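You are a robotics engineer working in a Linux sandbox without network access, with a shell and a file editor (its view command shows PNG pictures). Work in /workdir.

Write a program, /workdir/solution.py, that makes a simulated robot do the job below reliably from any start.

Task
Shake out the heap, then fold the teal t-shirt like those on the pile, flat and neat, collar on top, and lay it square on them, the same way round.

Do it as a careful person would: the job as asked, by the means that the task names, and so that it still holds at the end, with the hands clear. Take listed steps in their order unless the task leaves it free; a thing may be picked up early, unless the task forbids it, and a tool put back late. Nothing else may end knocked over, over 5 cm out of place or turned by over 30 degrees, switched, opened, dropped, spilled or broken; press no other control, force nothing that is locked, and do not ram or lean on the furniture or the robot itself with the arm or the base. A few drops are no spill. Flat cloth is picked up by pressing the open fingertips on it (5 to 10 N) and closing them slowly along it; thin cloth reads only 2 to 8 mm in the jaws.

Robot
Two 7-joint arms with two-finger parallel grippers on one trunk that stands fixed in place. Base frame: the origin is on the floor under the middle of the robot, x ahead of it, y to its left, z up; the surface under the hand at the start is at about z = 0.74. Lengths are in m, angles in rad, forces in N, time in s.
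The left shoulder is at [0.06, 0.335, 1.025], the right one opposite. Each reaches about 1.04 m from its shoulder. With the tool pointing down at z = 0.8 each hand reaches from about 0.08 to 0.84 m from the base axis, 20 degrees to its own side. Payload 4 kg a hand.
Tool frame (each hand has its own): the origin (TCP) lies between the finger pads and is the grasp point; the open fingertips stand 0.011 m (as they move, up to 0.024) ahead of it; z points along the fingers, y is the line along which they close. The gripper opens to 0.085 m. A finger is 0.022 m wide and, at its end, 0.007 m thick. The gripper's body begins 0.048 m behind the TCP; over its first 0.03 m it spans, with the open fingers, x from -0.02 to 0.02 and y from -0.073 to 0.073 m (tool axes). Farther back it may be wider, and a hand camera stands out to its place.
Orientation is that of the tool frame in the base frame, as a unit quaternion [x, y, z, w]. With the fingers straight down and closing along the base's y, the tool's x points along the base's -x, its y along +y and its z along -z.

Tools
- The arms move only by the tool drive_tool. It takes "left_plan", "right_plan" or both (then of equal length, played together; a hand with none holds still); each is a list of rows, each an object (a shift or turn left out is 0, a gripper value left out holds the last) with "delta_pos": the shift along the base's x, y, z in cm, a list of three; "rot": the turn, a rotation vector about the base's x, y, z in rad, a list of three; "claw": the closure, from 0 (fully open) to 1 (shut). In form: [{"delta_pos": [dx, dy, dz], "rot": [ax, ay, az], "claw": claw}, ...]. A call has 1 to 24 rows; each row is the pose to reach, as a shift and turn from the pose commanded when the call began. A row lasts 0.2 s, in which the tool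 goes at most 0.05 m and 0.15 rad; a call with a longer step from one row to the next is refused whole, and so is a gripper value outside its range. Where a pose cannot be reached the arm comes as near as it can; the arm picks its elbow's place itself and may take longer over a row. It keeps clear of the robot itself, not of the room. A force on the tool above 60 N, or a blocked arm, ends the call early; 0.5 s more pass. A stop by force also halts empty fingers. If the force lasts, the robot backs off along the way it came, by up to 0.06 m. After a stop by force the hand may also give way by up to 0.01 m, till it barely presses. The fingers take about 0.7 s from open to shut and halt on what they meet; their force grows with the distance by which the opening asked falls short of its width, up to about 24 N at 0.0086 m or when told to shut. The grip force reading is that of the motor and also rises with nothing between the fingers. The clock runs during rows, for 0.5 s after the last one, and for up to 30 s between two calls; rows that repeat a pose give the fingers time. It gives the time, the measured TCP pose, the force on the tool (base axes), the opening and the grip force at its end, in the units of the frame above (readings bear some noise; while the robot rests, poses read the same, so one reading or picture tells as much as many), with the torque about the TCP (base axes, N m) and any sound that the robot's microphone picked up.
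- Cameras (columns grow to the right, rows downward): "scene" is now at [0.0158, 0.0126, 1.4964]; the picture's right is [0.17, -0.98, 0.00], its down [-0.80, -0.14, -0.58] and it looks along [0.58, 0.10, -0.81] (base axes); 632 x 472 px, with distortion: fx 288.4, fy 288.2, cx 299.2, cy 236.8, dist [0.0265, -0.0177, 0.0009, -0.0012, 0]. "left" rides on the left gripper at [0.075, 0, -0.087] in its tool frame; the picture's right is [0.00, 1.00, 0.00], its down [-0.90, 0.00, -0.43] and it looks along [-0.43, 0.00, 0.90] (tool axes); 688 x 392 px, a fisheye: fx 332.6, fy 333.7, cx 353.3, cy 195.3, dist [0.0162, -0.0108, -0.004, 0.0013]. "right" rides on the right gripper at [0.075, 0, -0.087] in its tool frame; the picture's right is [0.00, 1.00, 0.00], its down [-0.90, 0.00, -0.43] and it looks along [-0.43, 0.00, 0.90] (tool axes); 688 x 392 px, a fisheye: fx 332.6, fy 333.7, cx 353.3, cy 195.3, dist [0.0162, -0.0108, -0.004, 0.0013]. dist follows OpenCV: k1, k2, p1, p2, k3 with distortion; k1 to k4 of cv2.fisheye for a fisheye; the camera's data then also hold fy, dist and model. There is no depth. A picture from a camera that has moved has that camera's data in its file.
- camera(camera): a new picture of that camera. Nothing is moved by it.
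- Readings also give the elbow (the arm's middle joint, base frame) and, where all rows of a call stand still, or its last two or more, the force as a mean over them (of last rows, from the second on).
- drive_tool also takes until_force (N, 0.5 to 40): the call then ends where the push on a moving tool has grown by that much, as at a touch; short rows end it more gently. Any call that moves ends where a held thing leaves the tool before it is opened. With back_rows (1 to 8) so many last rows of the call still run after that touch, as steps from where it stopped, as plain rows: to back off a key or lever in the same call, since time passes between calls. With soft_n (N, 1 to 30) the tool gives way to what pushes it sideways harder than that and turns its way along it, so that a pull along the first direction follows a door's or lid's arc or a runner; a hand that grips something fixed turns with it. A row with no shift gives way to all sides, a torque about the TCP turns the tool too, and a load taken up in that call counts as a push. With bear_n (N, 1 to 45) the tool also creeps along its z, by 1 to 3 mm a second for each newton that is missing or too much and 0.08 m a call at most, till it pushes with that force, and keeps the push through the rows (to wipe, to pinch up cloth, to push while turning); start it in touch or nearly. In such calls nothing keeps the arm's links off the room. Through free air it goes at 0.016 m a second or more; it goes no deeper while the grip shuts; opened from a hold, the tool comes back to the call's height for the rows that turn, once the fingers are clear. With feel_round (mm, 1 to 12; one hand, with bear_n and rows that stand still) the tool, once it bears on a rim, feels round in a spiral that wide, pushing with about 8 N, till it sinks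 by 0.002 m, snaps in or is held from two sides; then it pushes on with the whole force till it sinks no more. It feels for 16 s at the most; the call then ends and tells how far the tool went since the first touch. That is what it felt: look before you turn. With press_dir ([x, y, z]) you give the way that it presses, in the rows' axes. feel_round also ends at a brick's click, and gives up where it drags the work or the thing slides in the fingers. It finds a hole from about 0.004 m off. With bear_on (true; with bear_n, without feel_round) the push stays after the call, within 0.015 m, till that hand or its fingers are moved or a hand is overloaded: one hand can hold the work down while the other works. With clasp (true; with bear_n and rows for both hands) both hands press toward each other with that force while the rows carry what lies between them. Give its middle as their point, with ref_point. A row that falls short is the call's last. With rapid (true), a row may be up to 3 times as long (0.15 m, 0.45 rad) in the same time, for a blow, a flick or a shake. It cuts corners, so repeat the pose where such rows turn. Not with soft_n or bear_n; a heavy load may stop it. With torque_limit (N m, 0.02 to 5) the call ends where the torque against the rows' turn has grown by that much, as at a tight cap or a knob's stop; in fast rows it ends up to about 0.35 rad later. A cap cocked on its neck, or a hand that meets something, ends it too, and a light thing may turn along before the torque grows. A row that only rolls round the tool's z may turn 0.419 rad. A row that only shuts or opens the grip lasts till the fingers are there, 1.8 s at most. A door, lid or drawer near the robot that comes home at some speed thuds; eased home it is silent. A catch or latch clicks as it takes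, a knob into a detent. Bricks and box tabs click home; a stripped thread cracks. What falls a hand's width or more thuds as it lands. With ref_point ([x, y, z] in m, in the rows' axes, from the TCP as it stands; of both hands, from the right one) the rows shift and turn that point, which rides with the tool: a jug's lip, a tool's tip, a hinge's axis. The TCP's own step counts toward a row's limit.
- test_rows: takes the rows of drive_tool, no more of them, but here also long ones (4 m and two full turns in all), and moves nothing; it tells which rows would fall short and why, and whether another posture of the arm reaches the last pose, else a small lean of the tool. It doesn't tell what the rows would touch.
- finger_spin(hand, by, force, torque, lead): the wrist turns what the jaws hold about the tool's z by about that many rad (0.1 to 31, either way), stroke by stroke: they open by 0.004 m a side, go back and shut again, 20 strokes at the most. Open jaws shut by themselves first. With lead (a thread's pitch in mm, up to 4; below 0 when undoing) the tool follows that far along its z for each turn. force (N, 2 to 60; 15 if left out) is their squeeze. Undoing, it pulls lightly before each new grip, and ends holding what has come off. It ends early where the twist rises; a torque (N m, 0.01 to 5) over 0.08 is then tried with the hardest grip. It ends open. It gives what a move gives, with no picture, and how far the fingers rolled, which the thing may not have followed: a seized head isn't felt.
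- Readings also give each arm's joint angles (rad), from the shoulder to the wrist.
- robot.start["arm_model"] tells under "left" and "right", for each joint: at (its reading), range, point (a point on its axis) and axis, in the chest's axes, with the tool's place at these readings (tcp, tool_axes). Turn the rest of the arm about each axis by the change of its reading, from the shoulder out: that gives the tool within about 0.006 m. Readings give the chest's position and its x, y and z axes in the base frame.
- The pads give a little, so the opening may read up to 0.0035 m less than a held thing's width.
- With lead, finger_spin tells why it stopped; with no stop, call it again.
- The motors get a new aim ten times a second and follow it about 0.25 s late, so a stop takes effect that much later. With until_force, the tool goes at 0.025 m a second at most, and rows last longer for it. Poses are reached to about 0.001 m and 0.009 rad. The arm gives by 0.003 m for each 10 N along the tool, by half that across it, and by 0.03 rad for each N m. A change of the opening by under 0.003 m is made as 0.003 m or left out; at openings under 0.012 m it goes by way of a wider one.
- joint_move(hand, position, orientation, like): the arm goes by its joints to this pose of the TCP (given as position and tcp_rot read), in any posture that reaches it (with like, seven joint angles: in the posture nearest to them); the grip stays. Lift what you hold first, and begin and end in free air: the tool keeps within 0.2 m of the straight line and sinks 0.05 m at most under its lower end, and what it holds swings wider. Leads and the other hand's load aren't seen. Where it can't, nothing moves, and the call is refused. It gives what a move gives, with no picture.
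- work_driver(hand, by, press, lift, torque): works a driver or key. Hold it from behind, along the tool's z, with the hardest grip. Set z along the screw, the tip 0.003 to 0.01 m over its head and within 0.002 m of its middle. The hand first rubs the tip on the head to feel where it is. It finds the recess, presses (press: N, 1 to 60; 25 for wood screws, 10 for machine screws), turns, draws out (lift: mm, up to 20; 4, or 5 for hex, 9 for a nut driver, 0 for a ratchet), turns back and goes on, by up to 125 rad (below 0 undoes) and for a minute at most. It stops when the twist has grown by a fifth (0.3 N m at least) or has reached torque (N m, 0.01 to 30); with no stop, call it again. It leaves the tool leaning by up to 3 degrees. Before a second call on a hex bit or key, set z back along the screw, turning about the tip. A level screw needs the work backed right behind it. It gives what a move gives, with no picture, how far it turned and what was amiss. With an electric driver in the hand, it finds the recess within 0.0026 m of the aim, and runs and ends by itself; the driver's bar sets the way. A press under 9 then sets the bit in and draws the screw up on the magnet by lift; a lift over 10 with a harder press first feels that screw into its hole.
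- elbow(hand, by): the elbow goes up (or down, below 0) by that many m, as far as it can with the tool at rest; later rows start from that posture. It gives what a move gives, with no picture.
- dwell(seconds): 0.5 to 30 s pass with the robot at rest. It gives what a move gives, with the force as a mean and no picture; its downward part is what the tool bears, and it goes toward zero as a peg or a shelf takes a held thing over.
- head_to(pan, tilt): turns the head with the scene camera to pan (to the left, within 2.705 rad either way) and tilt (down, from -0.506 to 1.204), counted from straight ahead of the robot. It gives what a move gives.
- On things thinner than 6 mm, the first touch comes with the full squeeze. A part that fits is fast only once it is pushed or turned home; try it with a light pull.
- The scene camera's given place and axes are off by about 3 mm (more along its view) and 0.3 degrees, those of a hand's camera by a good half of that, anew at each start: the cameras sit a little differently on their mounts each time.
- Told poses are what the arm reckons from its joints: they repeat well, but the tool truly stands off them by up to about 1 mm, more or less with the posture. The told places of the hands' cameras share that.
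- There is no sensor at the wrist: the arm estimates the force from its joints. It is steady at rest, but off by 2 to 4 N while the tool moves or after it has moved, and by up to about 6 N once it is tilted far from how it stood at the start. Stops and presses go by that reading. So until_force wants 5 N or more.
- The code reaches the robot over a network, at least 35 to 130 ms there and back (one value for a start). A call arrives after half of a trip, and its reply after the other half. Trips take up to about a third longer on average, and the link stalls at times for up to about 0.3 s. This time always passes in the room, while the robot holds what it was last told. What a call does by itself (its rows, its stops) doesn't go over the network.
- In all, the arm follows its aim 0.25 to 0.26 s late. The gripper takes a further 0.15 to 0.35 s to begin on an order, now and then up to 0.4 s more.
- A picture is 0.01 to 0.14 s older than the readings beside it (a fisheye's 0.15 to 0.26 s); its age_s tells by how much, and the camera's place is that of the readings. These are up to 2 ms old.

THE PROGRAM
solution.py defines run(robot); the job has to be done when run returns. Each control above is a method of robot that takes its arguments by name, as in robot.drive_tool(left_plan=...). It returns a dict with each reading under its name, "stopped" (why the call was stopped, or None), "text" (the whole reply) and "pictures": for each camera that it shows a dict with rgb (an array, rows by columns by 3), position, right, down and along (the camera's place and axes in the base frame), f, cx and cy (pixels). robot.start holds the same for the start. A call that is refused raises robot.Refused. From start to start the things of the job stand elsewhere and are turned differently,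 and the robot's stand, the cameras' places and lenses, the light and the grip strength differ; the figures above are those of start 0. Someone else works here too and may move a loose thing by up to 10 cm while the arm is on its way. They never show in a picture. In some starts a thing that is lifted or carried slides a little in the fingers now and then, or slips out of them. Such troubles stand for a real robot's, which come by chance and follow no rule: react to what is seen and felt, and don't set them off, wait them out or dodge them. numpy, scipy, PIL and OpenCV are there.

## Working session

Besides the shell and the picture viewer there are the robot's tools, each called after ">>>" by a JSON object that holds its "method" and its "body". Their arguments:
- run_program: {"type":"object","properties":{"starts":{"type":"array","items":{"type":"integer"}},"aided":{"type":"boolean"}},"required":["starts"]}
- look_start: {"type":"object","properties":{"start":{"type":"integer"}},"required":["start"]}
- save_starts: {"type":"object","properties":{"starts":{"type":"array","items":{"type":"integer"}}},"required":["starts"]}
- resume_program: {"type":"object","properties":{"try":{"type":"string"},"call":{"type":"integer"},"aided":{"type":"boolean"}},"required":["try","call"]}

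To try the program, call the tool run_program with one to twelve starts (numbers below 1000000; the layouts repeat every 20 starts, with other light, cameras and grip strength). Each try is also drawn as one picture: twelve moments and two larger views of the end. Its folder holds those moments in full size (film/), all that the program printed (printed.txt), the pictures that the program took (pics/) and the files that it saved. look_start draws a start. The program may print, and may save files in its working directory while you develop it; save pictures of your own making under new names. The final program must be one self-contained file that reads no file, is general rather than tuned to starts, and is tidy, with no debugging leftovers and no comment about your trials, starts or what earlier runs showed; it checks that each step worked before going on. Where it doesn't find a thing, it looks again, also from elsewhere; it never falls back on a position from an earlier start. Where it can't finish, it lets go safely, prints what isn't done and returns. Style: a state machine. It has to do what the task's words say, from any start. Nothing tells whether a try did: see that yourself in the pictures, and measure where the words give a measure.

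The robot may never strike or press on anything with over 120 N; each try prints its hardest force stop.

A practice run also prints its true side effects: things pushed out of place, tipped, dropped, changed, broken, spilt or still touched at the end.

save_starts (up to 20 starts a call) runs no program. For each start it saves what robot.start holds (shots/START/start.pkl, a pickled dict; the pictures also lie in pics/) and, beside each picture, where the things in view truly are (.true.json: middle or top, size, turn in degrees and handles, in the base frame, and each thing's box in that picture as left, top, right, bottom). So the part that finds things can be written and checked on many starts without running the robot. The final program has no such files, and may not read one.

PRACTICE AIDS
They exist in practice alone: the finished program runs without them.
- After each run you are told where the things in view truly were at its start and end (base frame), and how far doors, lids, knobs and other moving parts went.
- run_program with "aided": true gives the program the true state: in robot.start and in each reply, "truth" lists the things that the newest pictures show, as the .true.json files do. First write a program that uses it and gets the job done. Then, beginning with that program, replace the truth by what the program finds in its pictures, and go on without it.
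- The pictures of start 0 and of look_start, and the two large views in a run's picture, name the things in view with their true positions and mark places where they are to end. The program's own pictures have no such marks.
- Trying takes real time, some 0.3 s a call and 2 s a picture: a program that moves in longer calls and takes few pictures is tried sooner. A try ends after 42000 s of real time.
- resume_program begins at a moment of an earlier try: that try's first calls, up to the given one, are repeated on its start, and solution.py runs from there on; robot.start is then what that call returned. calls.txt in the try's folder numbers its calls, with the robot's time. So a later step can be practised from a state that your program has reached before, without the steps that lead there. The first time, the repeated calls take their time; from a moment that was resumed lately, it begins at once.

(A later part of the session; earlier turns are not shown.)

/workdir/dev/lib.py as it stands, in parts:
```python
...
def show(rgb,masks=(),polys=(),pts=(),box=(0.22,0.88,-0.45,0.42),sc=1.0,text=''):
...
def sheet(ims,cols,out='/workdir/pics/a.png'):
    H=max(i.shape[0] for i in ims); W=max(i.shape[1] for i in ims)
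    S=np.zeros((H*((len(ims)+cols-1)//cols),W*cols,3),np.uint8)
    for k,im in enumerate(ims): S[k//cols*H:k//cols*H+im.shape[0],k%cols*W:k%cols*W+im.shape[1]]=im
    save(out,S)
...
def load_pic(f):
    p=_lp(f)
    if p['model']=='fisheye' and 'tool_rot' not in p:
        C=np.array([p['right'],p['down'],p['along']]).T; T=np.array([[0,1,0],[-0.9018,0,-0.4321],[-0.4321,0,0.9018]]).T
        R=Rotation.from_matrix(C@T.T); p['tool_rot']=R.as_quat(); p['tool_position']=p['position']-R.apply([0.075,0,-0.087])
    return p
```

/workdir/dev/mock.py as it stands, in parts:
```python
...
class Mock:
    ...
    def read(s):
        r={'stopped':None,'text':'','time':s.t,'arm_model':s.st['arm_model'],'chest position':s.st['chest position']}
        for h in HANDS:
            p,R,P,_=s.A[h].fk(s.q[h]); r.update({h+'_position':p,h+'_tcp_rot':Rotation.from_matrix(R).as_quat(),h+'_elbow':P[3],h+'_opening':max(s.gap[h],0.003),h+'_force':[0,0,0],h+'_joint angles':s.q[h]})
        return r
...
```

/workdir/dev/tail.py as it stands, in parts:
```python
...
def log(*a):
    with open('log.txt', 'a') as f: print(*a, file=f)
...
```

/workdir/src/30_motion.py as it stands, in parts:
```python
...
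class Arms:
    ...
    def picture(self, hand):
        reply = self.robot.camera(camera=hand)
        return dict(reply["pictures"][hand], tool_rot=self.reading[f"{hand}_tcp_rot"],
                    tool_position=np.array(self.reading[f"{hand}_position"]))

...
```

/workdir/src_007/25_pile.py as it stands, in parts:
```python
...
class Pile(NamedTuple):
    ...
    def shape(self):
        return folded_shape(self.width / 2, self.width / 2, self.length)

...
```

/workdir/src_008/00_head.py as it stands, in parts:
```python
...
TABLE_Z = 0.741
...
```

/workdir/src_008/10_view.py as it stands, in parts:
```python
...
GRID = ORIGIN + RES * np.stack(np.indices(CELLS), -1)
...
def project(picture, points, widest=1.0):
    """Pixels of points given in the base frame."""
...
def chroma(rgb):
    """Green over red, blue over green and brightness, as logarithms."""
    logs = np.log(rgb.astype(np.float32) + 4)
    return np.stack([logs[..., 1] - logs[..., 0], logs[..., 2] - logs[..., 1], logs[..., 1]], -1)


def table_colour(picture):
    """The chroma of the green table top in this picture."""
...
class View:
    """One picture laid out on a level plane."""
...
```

View /workdir/pics/a.png

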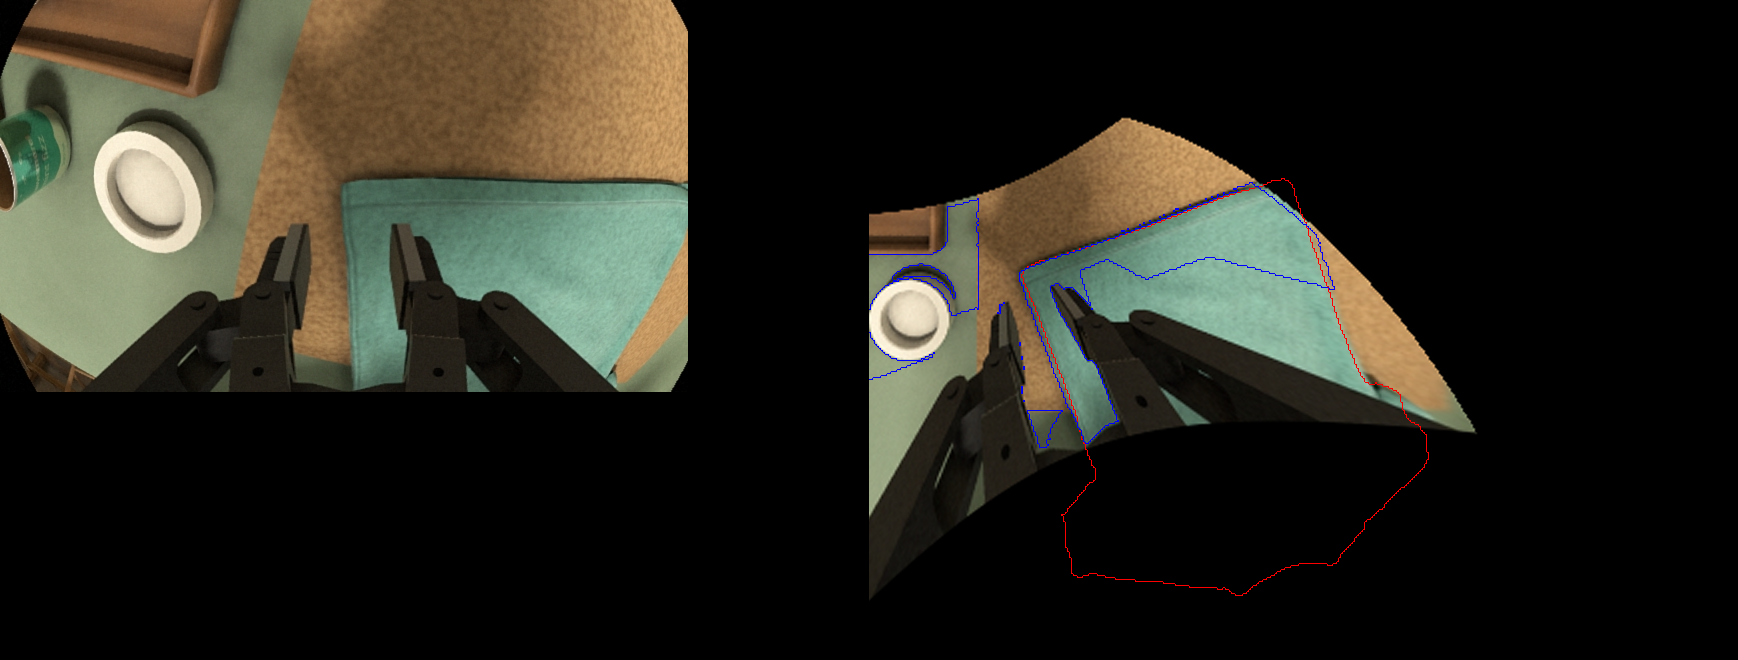

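```bash
cd /workdir && cat > /tmp/d2.py <<'E'
exec(open('/workdir/dev/lib.py').read())
import glob
for r in sorted(glob.glob('runs/009_*'))+sorted(glob.glob('runs/008_*')):
    for cam in ('left','right','scene'):
        fs=sorted(glob.glob(r+'/pics/*_%s.png'%cam))[:24]
        C=[];Z=[]
        for f in fs:
            p=load_pic(f); C.append(table_colour(p)); Z.append(p['position'][2])
        C=np.array(C);Z=np.array(Z); hi=Z>1.1
        m=np.median(C[hi],0)
        print(r[5:],cam,m,'hi dev',np.abs(C[hi]-m).max(0),'low dev',np.abs(C[~hi]-m).max(0) if (~hi).any() else '')
E
python /tmp/d2.py
```

```text
009_start21 left [ 0.176 -0.142  5.069] hi dev [0.004 0.003 0.135] low dev [0.01  0.02  0.405]
009_start21 right [ 0.165 -0.125  4.97 ] hi dev [0.006 0.006 0.093] low dev 
009_start21 scene [ 0.154 -0.163  5.043] hi dev [0.006 0.008 0.184] low dev 
009_start25 left [ 0.118 -0.184  4.99 ] hi dev [0.003 0.009 0.186] low dev [0.011 0.019 0.097]
009_start25 right [ 0.146 -0.154  5.088] hi dev [0.004 0.005 0.066] low dev 
009_start25 scene [ 0.105 -0.194  4.905] hi dev [0.003 0.003 0.051] low dev 
009_start27 left [ 0.079 -0.259  5.05 ] hi dev [0.002 0.006 0.059] low dev [0.196 0.124 0.154]
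009_start27 right [ 0.062 -0.237  5.004] hi dev [0.004 0.008 0.152] low dev 
009_start27 scene [ 0.058 -0.272  4.977] hi dev [0. 0. 0.] low dev 
009_start34 left [ 0.138 -0.139  4.97 ] hi dev [0.004 0.007 0.189] low dev [0.014 0.018 0.172]
009_start34 right [ 0.095 -0.147  5.037] hi dev [0.003 0.008 0.11 ] low dev 
009_start34 scene [ 0.137 -0.156  4.977] hi dev [0.002 0.004 0.041] low dev 
009_start36 left [ 0.128 -0.201  5.011] hi dev [0.005 0.011 0.113] low dev [0.008 0.018 0.257]
009_start36 right [ 0.108 -0.203  5.118] hi dev [0.004 0.008 0.141] low dev 
009_start36 scene [ 0.118 -0.227  4.797] hi dev [0.008 0.018 0.233] low dev 
009_start61 left [ 0.121 -0.181  4.92 ] hi dev [0.004 0.006 0.076] low dev [0.009 0.025 0.466]
009_start61 right [ 0.124 -0.176  5.056] hi dev [0.004 0.009 0.068] low dev 
009_start61 scene [ 0.085 -0.201  5.062] hi dev [0.007 0.006 0.127] low dev 
009_start65 left [ 0.154 -0.208  4.984] hi dev [0.003 0.006 0.078] low dev [0.01  0.022 0.221]
009_start65 right [ 0.08  -0.25   5.017] hi dev [0.003 0.007 0.101] low dev 
009_start65 scene [ 0.077 -0.277  5.021] hi dev [0.    0.004 0.044] low dev 
009_start67 left [ 0.118 -0.185  5.011] hi dev [0.002 0.008 0.182] low dev [0.008 0.02  0.457]
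009_start67 right [ 0.108 -0.169  5.037] hi dev [0.004 0.008 0.111] low dev 
009_start67 scene [ 0.086 -0.196  4.969] hi dev [0.006 0.005 0.087] low dev 
009_start74 left [ 0.131 -0.184  5.017] hi dev [0.004 0.006 0.127] low dev [0.01  0.02  0.247]
009_start74 right [ 0.104 -0.202  5.056] hi dev [0.004 0.006 0.126] low dev 
009_start74 scene [ 0.12  -0.197  5.069] hi dev [0.009 0.008 0.141] low dev 
009_start76 left [ 0.101 -0.24   5.004] hi dev [0.008 0.014 0.152] low dev [0.011 0.024 0.216]
009_start76 right [ 0.077 -0.237  4.977] hi dev [0.004 0.006 0.098] low dev 
009_start76 scene [ 0.106 -0.248  4.871] hi dev [0.001 0.002 0.019] low dev 
009_start77 left [ 0.098 -0.229  4.913] hi dev [0.006 0.01  0.109] low dev [0.011 0.022 0.194]
009_start77 right [ 0.099 -0.224  5.034] hi dev [0.003 0.006 0.064] low dev 
009_start77 scene [ 0.14  -0.221  4.997] hi dev [0. 0. 0.] low dev 
009_start79 left [ 0.1   -0.239  5.03 ] hi dev [0.006 0.014 0.099] low dev [0.009 0.025 0.163]
009_start79 right [ 0.084 -0.247  5.011] hi dev [0.003 0.008 0.143] low dev 
009_start79 scene [ 0.242 -0.212  4.944] hi dev [0.003 0.013 0.182] low dev 
008_start1 left [ 0.102 -0.179  4.942] hi dev [0.004 0.007 0.152] low dev [0.009 0.024 0.327]
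008_start1 right [ 0.108 -0.171  4.963] hi dev [0.004 0.008 0.103] low dev [0.012 0.019 0.192]
008_start1 scene [ 0.118 -0.175  5.056] hi dev [0.002 0.005 0.059] low dev 
008_start14 left [ 0.127 -0.162  5.081] hi dev [0.005 0.007 0.064] low dev [0.01  0.016 0.311]
008_start14 right [ 0.09  -0.177  5.182] hi dev [0.006 0.007 0.106] low dev [0.007 0.012 0.076]
008_start14 scene [ 0.128 -0.171  5.059] hi dev [0.003 0.007 0.068] low dev 
008_start16 left [ 0.157 -0.239  4.956] hi dev [0.004 0.008 0.112] low dev [0.009 0.023 0.246]
008_start16 right [ 0.063 -0.261  5.043] hi dev [0.004 0.008 0.104] low dev [0.003 0.014 0.05 ]
008_start16 scene [ 0.093 -0.234  5.037] hi dev [0.001 0.001 0.006] low dev 
008_start17 left [ 0.156 -0.129  5.053] hi dev [0.005 0.007 0.199] low dev [0.01  0.017 0.193]
008_start17 right [ 0.153 -0.135  5.209] hi dev [0.005 0.007 0.116] low dev [0.008 0.014 0.068]
008_start17 scene [ 0.152 -0.147  5.056] hi dev [0.006 0.008 0.086] low dev 
008_start19 left [ 0.129 -0.166  5.075] hi dev [0.007 0.008 0.129] low dev [0.012 0.021 0.192]
008_start19 right [ 0.151 -0.146  4.927] hi dev [0.006 0.007 0.129] low dev [0.009 0.02  0.103]
008_start19 scene [ 0.112 -0.162  5.047] hi dev [0.002 0.003 0.036] low dev 
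008_start4 left [ 0.091 -0.223  4.949] hi dev [0.003 0.006 0.107] low dev [0.008 0.023 0.364]
008_start4 right [ 0.099 -0.205  5.056] hi dev [0.003 0.007 0.12 ] low dev [0.007 0.016 0.196]
008_start4 scene [ 0.088 -0.193  5.088] hi dev [0.001 0.003 0.018] low dev 
008_start7 left [ 0.118 -0.171  5.063] hi dev [0.004 0.01  0.13 ] low dev [0.008 0.02  0.362]
008_start7 right [ 0.076 -0.187  5.043] hi dev [0.005 0.018 0.095] low dev 
008_start7 scene [ 0.14  -0.168  5.176] hi dev [0.007 0.007 0.133] low dev 
008_start8 left [ 0.139 -0.158  5.112] hi dev [0.004 0.005 0.151] low dev [0.01  0.021 0.341]
008_start8 right [ 0.112 -0.171  5.011] hi dev [0.004 0.008 0.113] low dev [0.014 0.025 0.223]
008_start8 scene [ 0.133 -0.168  5.088] hi dev [0.007 0.01  0.125] low dev 
```

```bash
cd /workdir && cat > /tmp/d3.py <<'E'
exec(open('/workdir/dev/lib.py').read())
import glob
for f in ['runs/008_start7/pics/138_left.png','runs/008_start7/pics/158_left.png','runs/008_start7/pics/135_left.png']: print(f,table_colour(load_pic(f)))
fs=sorted(glob.glob('runs/009_start79/pics/*_scene.png'))
ims=[]
for f in fs[:3]:
    p=load_pic(f); v=View(p,0.78); print(table_colour(p)); ims+= [p['rgb'],show(v.rgb,[v.masks['teal'],v.masks['orange'],v.masks['white']],sc=0.7)]
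p=load_pic('runs/008_start7/pics/138_left.png'); v=View(p,0.795); ims+=[p['rgb'],show(v.rgb,[v.masks['teal'],v.masks['bare']],sc=0.7)]
sheet(ims,4)
E
python /tmp/d3.py
```

```text
runs/008_start7/pics/138_left.png [ 0.126 -0.184  4.956]
runs/008_start7/pics/158_left.png [ 0.125 -0.184  5.004]
runs/008_start7/pics/135_left.png [ 0.115 -0.172  4.997]
[ 0.242 -0.205  5.011]
[ 0.244 -0.219  4.898]
[ 0.241 -0.225  4.762]
```

View /workdir/pics/a.png

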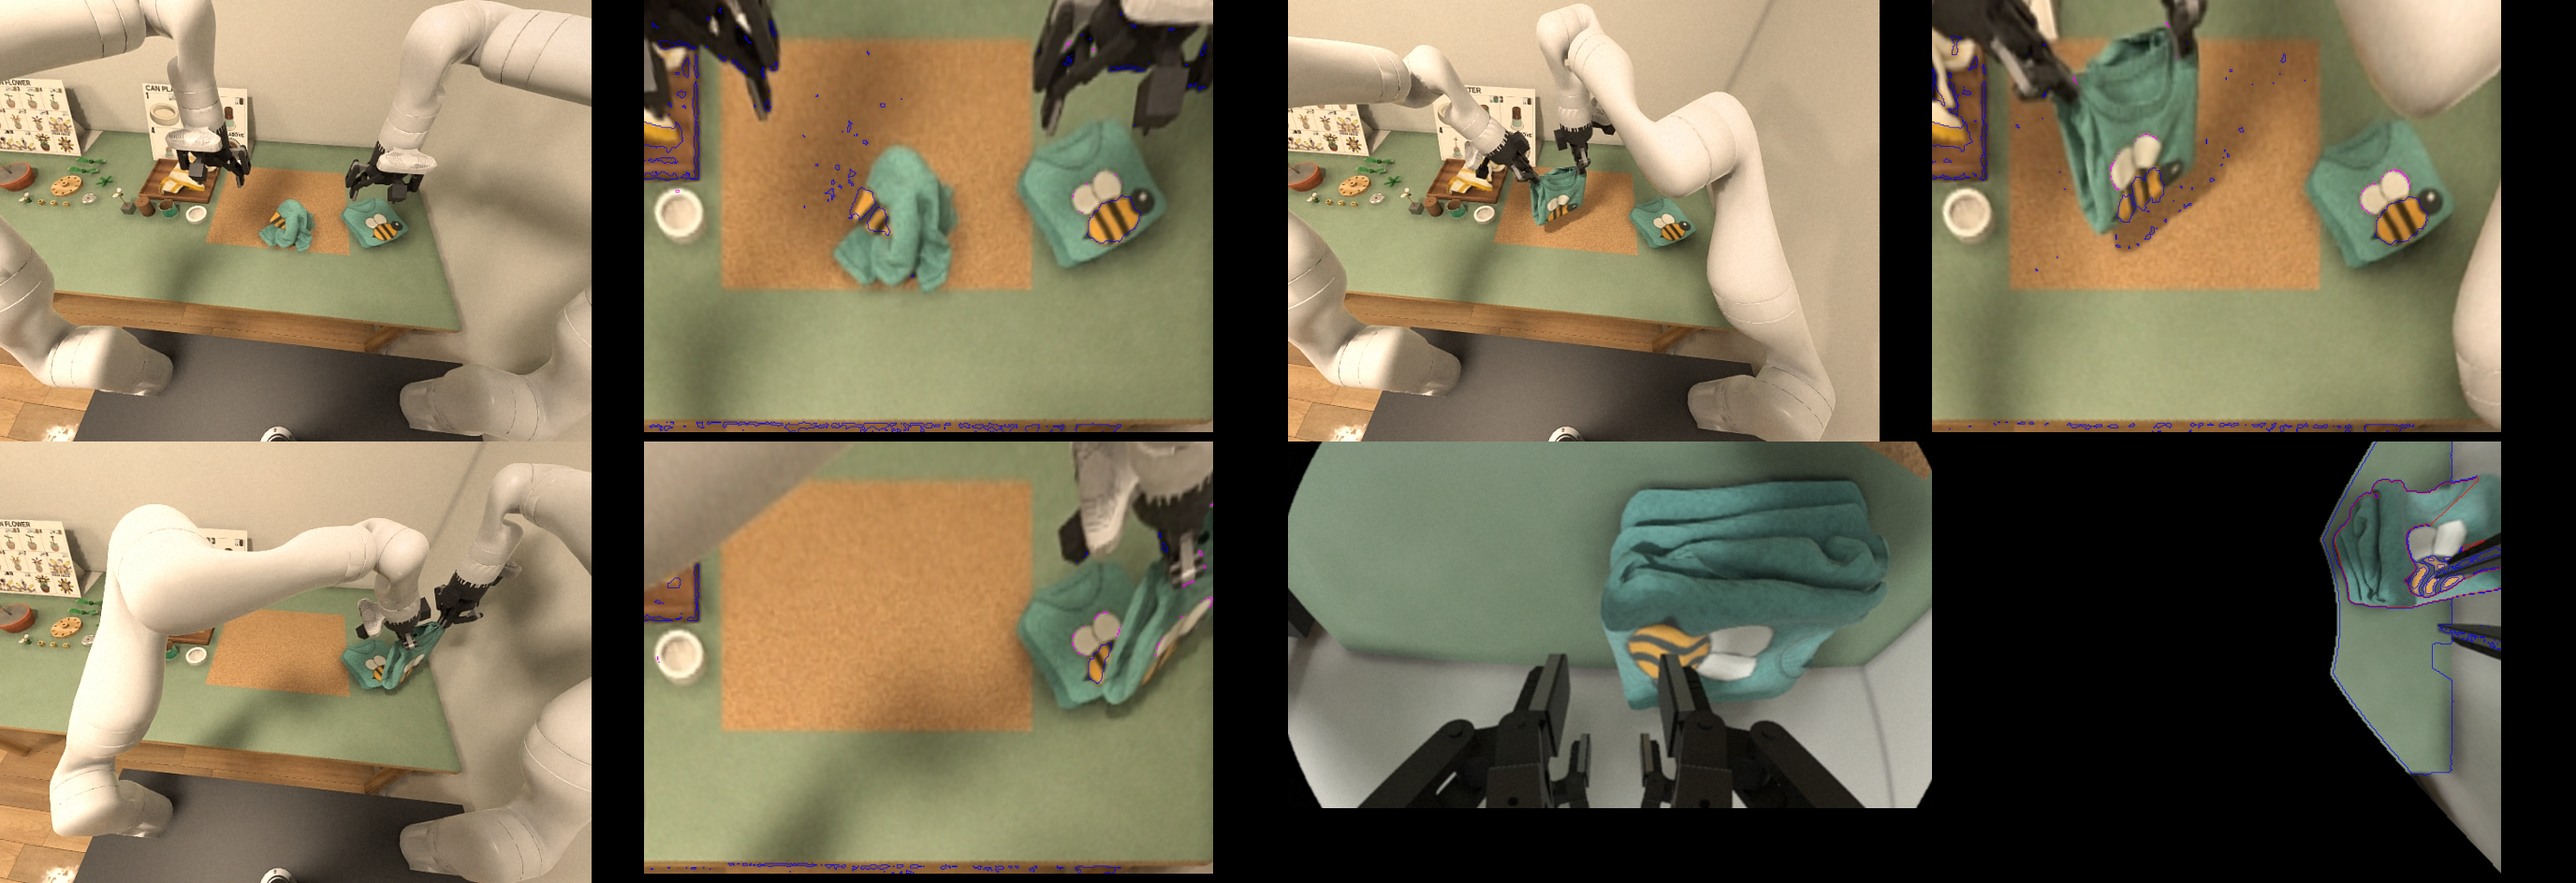

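>>> {"method": "save_starts", "body": {"starts": [1000,1001,1002,1003,1004,1005,1006,1007,1008,1009,1010,1011,1012,1013,1014,1015,1016,1017,1018,1019]}}

```text
shots/1000: start.pkl, pics/000_scene.true.json, pics/000_right.true.json, pics/000_left.true.json
shots/1001: start.pkl, pics/000_scene.true.json, pics/000_right.true.json, pics/000_left.true.json
shots/1002: start.pkl, pics/000_scene.true.json, pics/000_right.true.json, pics/000_left.true.json
shots/1003: start.pkl, pics/000_scene.true.json, pics/000_right.true.json, pics/000_left.true.json
shots/1004: start.pkl, pics/000_scene.true.json, pics/000_right.true.json, pics/000_left.true.json
shots/1005: start.pkl, pics/000_scene.true.json, pics/000_right.true.json, pics/000_left.true.json
shots/1006: start.pkl, pics/000_scene.true.json, pics/000_right.true.json, pics/000_left.true.json
shots/1007: start.pkl, pics/000_scene.true.json, pics/000_right.true.json, pics/000_left.true.json
shots/1008: start.pkl, pics/000_scene.true.json, pics/000_right.true.json, pics/000_left.true.json
shots/1009: start.pkl, pics/000_scene.true.json, pics/000_right.true.json, pics/000_left.true.json
shots/1010: start.pkl, pics/000_scene.true.json, pics/000_right.true.json, pics/000_left.true.json
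shots/1011: start.pkl, pics/000_scene.true.json, pics/000_right.true.json, pics/000_left.true.json
shots/1012: start.pkl, pics/000_scene.true.json, pics/000_right.true.json, pics/000_left.true.json
shots/1013: start.pkl, pics/000_scene.true.json, pics/000_right.true.json, pics/000_left.true.json
shots/1014: start.pkl, pics/000_scene.true.json, pics/000_right.true.json, pics/000_left.true.json
shots/1015: start.pkl, pics/000_scene.true.json, pics/000_right.true.json, pics/000_left.true.json
shots/1016: start.pkl, pics/000_scene.true.json, pics/000_right.true.json, pics/000_left.true.json
shots/1017: start.pkl, pics/000_scene.true.json, pics/000_right.true.json, pics/000_left.true.json
shots/1018: start.pkl, pics/000_scene.true.json, pics/000_right.true.json, pics/000_left.true.json
shots/1019: start.pkl, pics/000_scene.true.json, pics/000_right.true.json, pics/000_left.true.json
```

>>> {"method": "save_starts", "body": {"starts": [1020,1021,1022,1023,1024,1025,1026,1027,1028,1029,1030,1031,1032,1033,1034,1035,1036,1037,1038,1039]}}

```text
shots/1020: start.pkl, pics/000_scene.true.json, pics/000_right.true.json, pics/000_left.true.json
shots/1021: start.pkl, pics/000_scene.true.json, pics/000_right.true.json, pics/000_left.true.json
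shots/1022: start.pkl, pics/000_scene.true.json, pics/000_right.true.json, pics/000_left.true.json
shots/1023: start.pkl, pics/000_scene.true.json, pics/000_right.true.json, pics/000_left.true.json
shots/1024: start.pkl, pics/000_scene.true.json, pics/000_right.true.json, pics/000_left.true.json
shots/1025: start.pkl, pics/000_scene.true.json, pics/000_right.true.json, pics/000_left.true.json
shots/1026: start.pkl, pics/000_scene.true.json, pics/000_right.true.json, pics/000_left.true.json
shots/1027: start.pkl, pics/000_scene.true.json, pics/000_right.true.json, pics/000_left.true.json
shots/1028: start.pkl, pics/000_scene.true.json, pics/000_right.true.json, pics/000_left.true.json
shots/1029: start.pkl, pics/000_scene.true.json, pics/000_right.true.json, pics/000_left.true.json
shots/1030: start.pkl, pics/000_scene.true.json, pics/000_right.true.json, pics/000_left.true.json
shots/1031: start.pkl, pics/000_scene.true.json, pics/000_right.true.json, pics/000_left.true.json
shots/1032: start.pkl, pics/000_scene.true.json, pics/000_right.true.json, pics/000_left.true.json
shots/1033: start.pkl, pics/000_scene.true.json, pics/000_right.true.json, pics/000_left.true.json
shots/1034: start.pkl, pics/000_scene.true.json, pics/000_right.true.json, pics/000_left.true.json
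shots/1035: start.pkl, pics/000_scene.true.json, pics/000_right.true.json, pics/000_left.true.json
shots/1036: start.pkl, pics/000_scene.true.json, pics/000_right.true.json, pics/000_left.true.json
shots/1037: start.pkl, pics/000_scene.true.json, pics/000_right.true.json, pics/000_left.true.json
shots/1038: start.pkl, pics/000_scene.true.json, pics/000_right.true.json, pics/000_left.true.json
shots/1039: start.pkl, pics/000_scene.true.json, pics/000_right.true.json, pics/000_left.true.json
```

>>> {"method": "save_starts", "body": {"starts": [1040,1041,1042,1043,1044,1045,1046,1047,1048,1049,1050,1051,1052,1053,1054,1055,1056,1057,1058,1059]}}

```text
shots/1040: start.pkl, pics/000_scene.true.json, pics/000_right.true.json, pics/000_left.true.json
shots/1041: start.pkl, pics/000_scene.true.json, pics/000_right.true.json, pics/000_left.true.json
shots/1042: start.pkl, pics/000_scene.true.json, pics/000_right.true.json, pics/000_left.true.json
shots/1043: start.pkl, pics/000_scene.true.json, pics/000_right.true.json, pics/000_left.true.json
shots/1044: start.pkl, pics/000_scene.true.json, pics/000_right.true.json, pics/000_left.true.json
shots/1045: start.pkl, pics/000_scene.true.json, pics/000_right.true.json, pics/000_left.true.json
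shots/1046: start.pkl, pics/000_scene.true.json, pics/000_right.true.json, pics/000_left.true.json
shots/1047: start.pkl, pics/000_scene.true.json, pics/000_right.true.json, pics/000_left.true.json
shots/1048: start.pkl, pics/000_scene.true.json, pics/000_right.true.json, pics/000_left.true.json
shots/1049: start.pkl, pics/000_scene.true.json, pics/000_right.true.json, pics/000_left.true.json
shots/1050: start.pkl, pics/000_scene.true.json, pics/000_right.true.json, pics/000_left.true.json
shots/1051: start.pkl, pics/000_scene.true.json, pics/000_right.true.json, pics/000_left.true.json
shots/1052: start.pkl, pics/000_scene.true.json, pics/000_right.true.json, pics/000_left.true.json
shots/1053: start.pkl, pics/000_scene.true.json, pics/000_right.true.json, pics/000_left.true.json
shots/1054: start.pkl, pics/000_scene.true.json, pics/000_right.true.json, pics/000_left.true.json
shots/1055: start.pkl, pics/000_scene.true.json, pics/000_right.true.json, pics/000_left.true.json
shots/1056: start.pkl, pics/000_scene.true.json, pics/000_right.true.json, pics/000_left.true.json
shots/1057: start.pkl, pics/000_scene.true.json, pics/000_right.true.json, pics/000_left.true.json
shots/1058: start.pkl, pics/000_scene.true.json, pics/000_right.true.json, pics/000_left.true.json
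shots/1059: start.pkl, pics/000_scene.true.json, pics/000_right.true.json, pics/000_left.true.json
```

```bash
cd /workdir && cat > /tmp/d4.py <<'E'
exec(open('/workdir/dev/lib.py').read())
import glob
def tones_of(picture):
    near = GRID[60:330:3, 50:510:3]
    pixels = project(picture, np.dstack([near, np.full(near.shape[:2], TABLE_Z)]))
    rgb = cv2.remap(cv2.blur(picture["rgb"], (3, 3)), pixels, None, cv2.INTER_LINEAR).reshape(-1, 3)
    return chroma(rgb[(rgb[:, 1] > 70) & (rgb[:, 1] < 250)])
def new_colour(picture):
    tones=tones_of(picture)
    green = tones[(tones[:, 0] - tones[:, 1] > 0.19) & (tones[:, 0] > -0.12)]
    colour = np.median(green[green[:, :2].sum(1) <= np.quantile(green[:, :2].sum(1), 0.4)], 0)
    for _ in range(3):
        colour = np.median(green[np.linalg.norm(green[:, :2] - colour[:2], axis=1) < 0.12], 0)
    return colour
if __name__=='__main__':
  fs=sorted(glob.glob('shots/*/pics/000_*.png'))+sorted(glob.glob('runs/009_start79/pics/000_*.png'))
  C=[]
  for f in fs:
    p=load_pic(f); a,b=table_colour(p),new_colour(p); C.append(b)
    if np.abs(a-b)[:2].max()>0.01: print(f,a,b)
  C=np.array(C); print(len(C),C.min(0),C.max(0),'sum',np.quantile(C[:,0]+C[:,1],[0,.02,.5,.98,1]),'diff',np.quantile(C[:,0]-C[:,1],[0,.02,.5,.98,1]))
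  o=np.argsort(C[:,0]+C[:,1]); o2=np.argsort(C[:,0]-C[:,1])
  table_colour=new_colour
  ims=[]
  hand=[i for i in o if 'scene' not in fs[i]]; hand2=[i for i in o2 if 'scene' not in fs[i]]
  for i in [o[0],o[-1]]+hand[:3]+hand[-3:]+hand2[:2]+hand2[-2:]:
    v=View(load_pic(fs[i]),0.77); ims.append(show(v.rgb,[v.cloth,v.masks['orange'],v.masks['white'],v.masks['bare']],sc=0.6,text=fs[i]+'\n'+str(C[i])))
  sheet(ims,4)
E
python /tmp/d4.py
```

```text
shots/1011/pics/000_scene.png [ 0.162 -0.157  4.942] [-0.054 -0.282  4.934]
runs/009_start79/pics/000_scene.png [ 0.242 -0.205  5.011] [ 0.013 -0.324  4.997]
243 [-0.054 -0.324  4.82 ] [ 0.212 -0.073  5.313] sum [-0.337 -0.219 -0.068  0.049  0.098] diff [0.219 0.24  0.292 0.348 0.393]
```

View /workdir/pics/a.png

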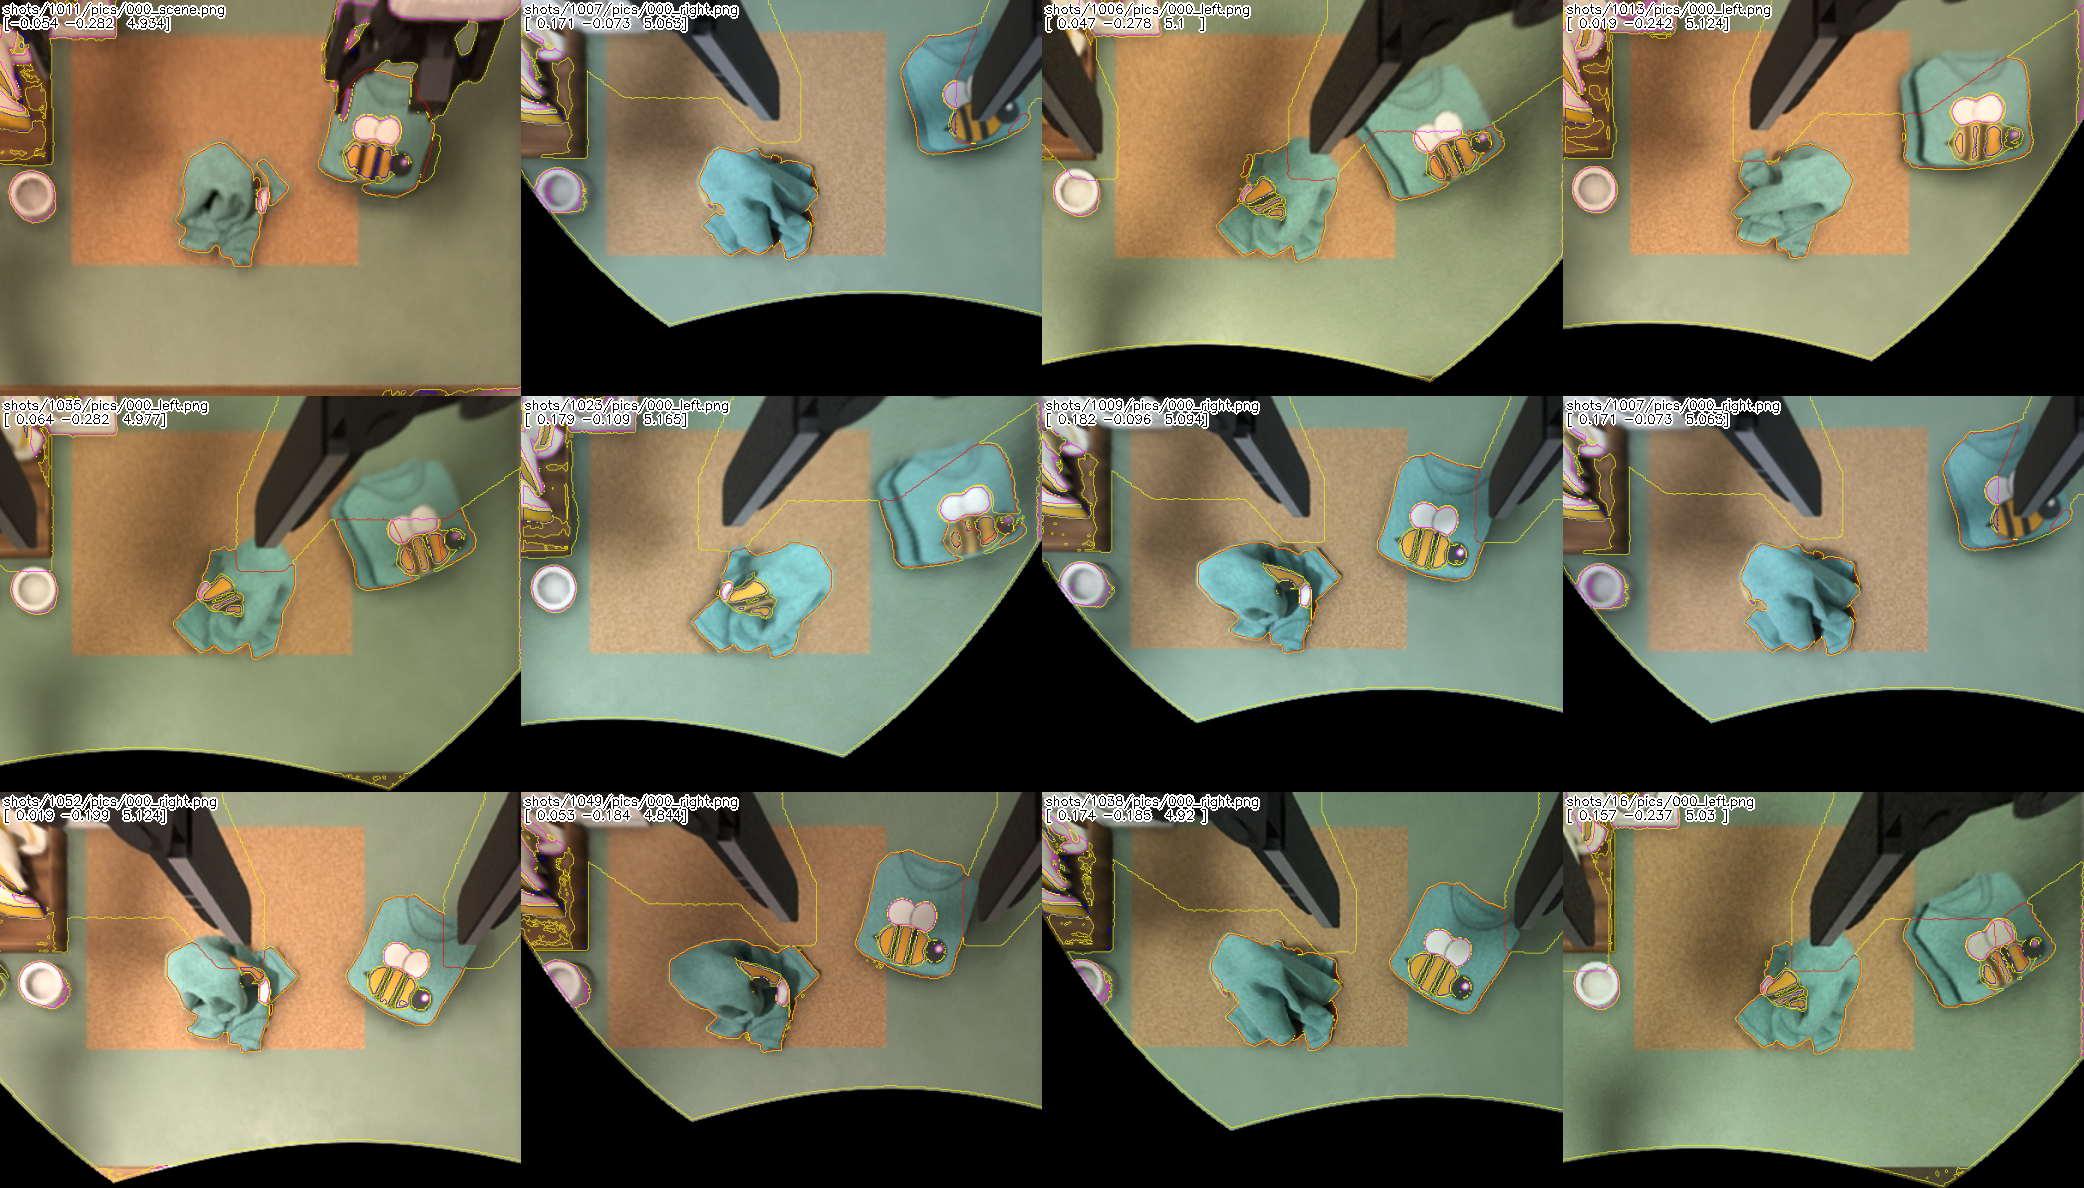

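```bash
cd /workdir && cat dev/piles.json | head -c 600; echo; cat /tmp/c1.py; cat > dev/final.py <<'E'
import sys,re,json,numpy as np
np.set_printoptions(precision=3,suppress=True,linewidth=220)
P=json.load(open('/workdir/dev/piles.json'))
def last_truth(r):
    L=[l for l in open(r+'/log.txt') if 'truth own' in l][-1]
    m=re.match(r'\s*truth own (.*) neck (.*) top (.*) open (.*) centre (.*) corners (.*)',L)
    return [eval(g) for g in m.groups()]
if __name__=='__main__':
  for r in sys.argv[1:]:
    n=int(r.split('start')[1].strip('/'))%20
    own,neck,top,op,c,cor=last_truth(r)
    x,y,a=P[str(n)][:3]; A=np.array([[np.cos(a),np.sin(a)],[-np.sin(a),np.cos(a)]])
    loc=lambda p:(np.atleast_2d(p)[:,:2]-(x,y))@A.T
    C=loc(cor); e=[np.linalg.norm(C[i]-C[i-1]) for i in (1,2)]
    print(r,'top',top,'centre',loc(c)[0],'neck',loc(neck)[0],'box u',np.sort(C[:,0]),'v',np.sort(C[:,1]),'size',np.array(e))
    print('      own',np.c_[loc(own),np.array(own)[:,2]].round(3).tolist())
E
python dev/final.py runs/009_start{21,25,34,36}; grep -h "after stack" runs/009_start{21,25,34,36}/log.txt | cut -c1-250
```

```text
{"0": [0.616, -0.29, -0.08726646259971647], "1": [0.739, -0.301, 0.10471975511965978], "2": [0.736, -0.221, 0.12217304763960307], "3": [0.709, -0.304, 0.2617993877991494], "5": [0.608, -0.243, 0.13962634015954636], "6": [0.668, -0.225, 0.4886921905584123], "9": [0.68, -0.242, -0.29670597283903605], "10": [0.608, -0.286, 0.3839724354387525], "11": [0.671, -0.222, -0.2617993877991494], "12": [0.605, -0.268, -0.4886921905584123], "13": [0.699, -0.262, 0.03490658503988659], "14": [0.687, -0.296, -0.3490658503988659], "15": [0.675, -0.258, 0.3665191429188092], "16": [0.642, -0.279, 0.54105206811824
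import sys,pickle,glob
exec(open('/workdir/dev/lib.py').read())
ims=[]
for r in sys.argv[1:]:
    for f in sorted(glob.glob(f'/workdir/runs/{r}/s*.pkl')):
        d=pickle.load(open(f,'rb'))
        if d['tag']=='after check':
            pile=Pile(Frame(*d['pile'][0]),*d['pile'][1:])
            s=Sight(d['pictures'],pile.top+0.01); m=pile.middle()
            rect=pile.frame.place([(0,-pile.width/2),(0,pile.width/2),(pile.length,pile.width/2),(pile.length,-pile.width/2)])
            ims.append(show(s.views[0].rgb,polys=[rect],box=(m[0]-0.17,m[0]+0.17,m[1]-0.17,m[1]+0.17),sc=1.0,text=r+' '+f[-7:-4]))
            if r=='008_start7' and len(ims) and f[-7:-4] not in ('s13',) and False: break
sheet(ims,5)
runs/009_start21 top 0.816 centre [-0.004  0.   ] neck [ 0.096 -0.008] box u [-0.09  -0.087  0.066  0.09 ] v [-0.081 -0.076  0.08   0.105] size [0.156 0.181]
      own [[0.08, 0.079, 0.79], [0.072, -0.079, 0.788], [0.021, -0.029, 0.785], [0.049, 0.028, 0.786]]
runs/009_start25 top 0.813 centre [-0.014  0.002] neck [0.086 0.008] box u [-0.093 -0.091  0.078  0.078] v [-0.081 -0.076  0.08   0.089] size [0.161 0.171]
      own [[0.073, 0.053, 0.788], [0.069, -0.053, 0.792], [0.01, 0.049, 0.794], [0.023, -0.049, 0.8]]
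runs/009_start34 top 0.814 centre [-0.011  0.001] neck [0.088 0.004] box u [-0.095 -0.094  0.079  0.08 ] v [-0.08  -0.077  0.076  0.09 ] size [0.175 0.168]
      own [[0.077, 0.047, 0.788], [0.073, -0.05, 0.788], [0.02, 0.045, 0.79], [0.031, -0.036, 0.806]]
runs/009_start36 top 0.815 centre [-0.007 -0.004] neck [ 0.091 -0.014] box u [-0.095 -0.084  0.076  0.088] v [-0.085 -0.08   0.082  0.089] size [0.162 0.182]
      own [[0.084, 0.07, 0.785], [0.061, -0.048, 0.791], [0.006, -0.037, 0.789], [0.02, -0.044, 0.807]]
== after stack {'pile': Pile(frame=Frame(origin=array([ 0.834, -0.293]), angle=np.float64(-3.0529560535932627), match=np.float64(0.9437191760951552)), width=0.16869457275350808, length=0.18704140008602277, top=np.float64(0.7818665772435639)), 'place'
== after stack {'pile': Pile(frame=Frame(origin=array([ 0.703, -0.231]), angle=np.float64(-2.9951808183308803), match=np.float64(0.9385018944914019)), width=0.1663546822830671, length=0.1876829984931427, top=np.float64(0.7776833986876102)), 'place': 
== after stack {'pile': Pile(frame=Frame(origin=array([ 0.774, -0.33 ]), angle=np.float64(2.7827805493326707), match=np.float64(0.9494712103407755)), width=0.1669630954154715, length=0.18823847622204792, top=np.float64(0.7769027009883257)), 'place': 
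== after stack {'pile': Pile(frame=Frame(origin=array([ 0.724, -0.235]), angle=np.float64(-2.623788496973873), match=np.float64(0.9557547715442453)), width=0.17016458332017487, length=0.1884889503323065, top=np.float64(0.7749115760904356)), 'place': 
```

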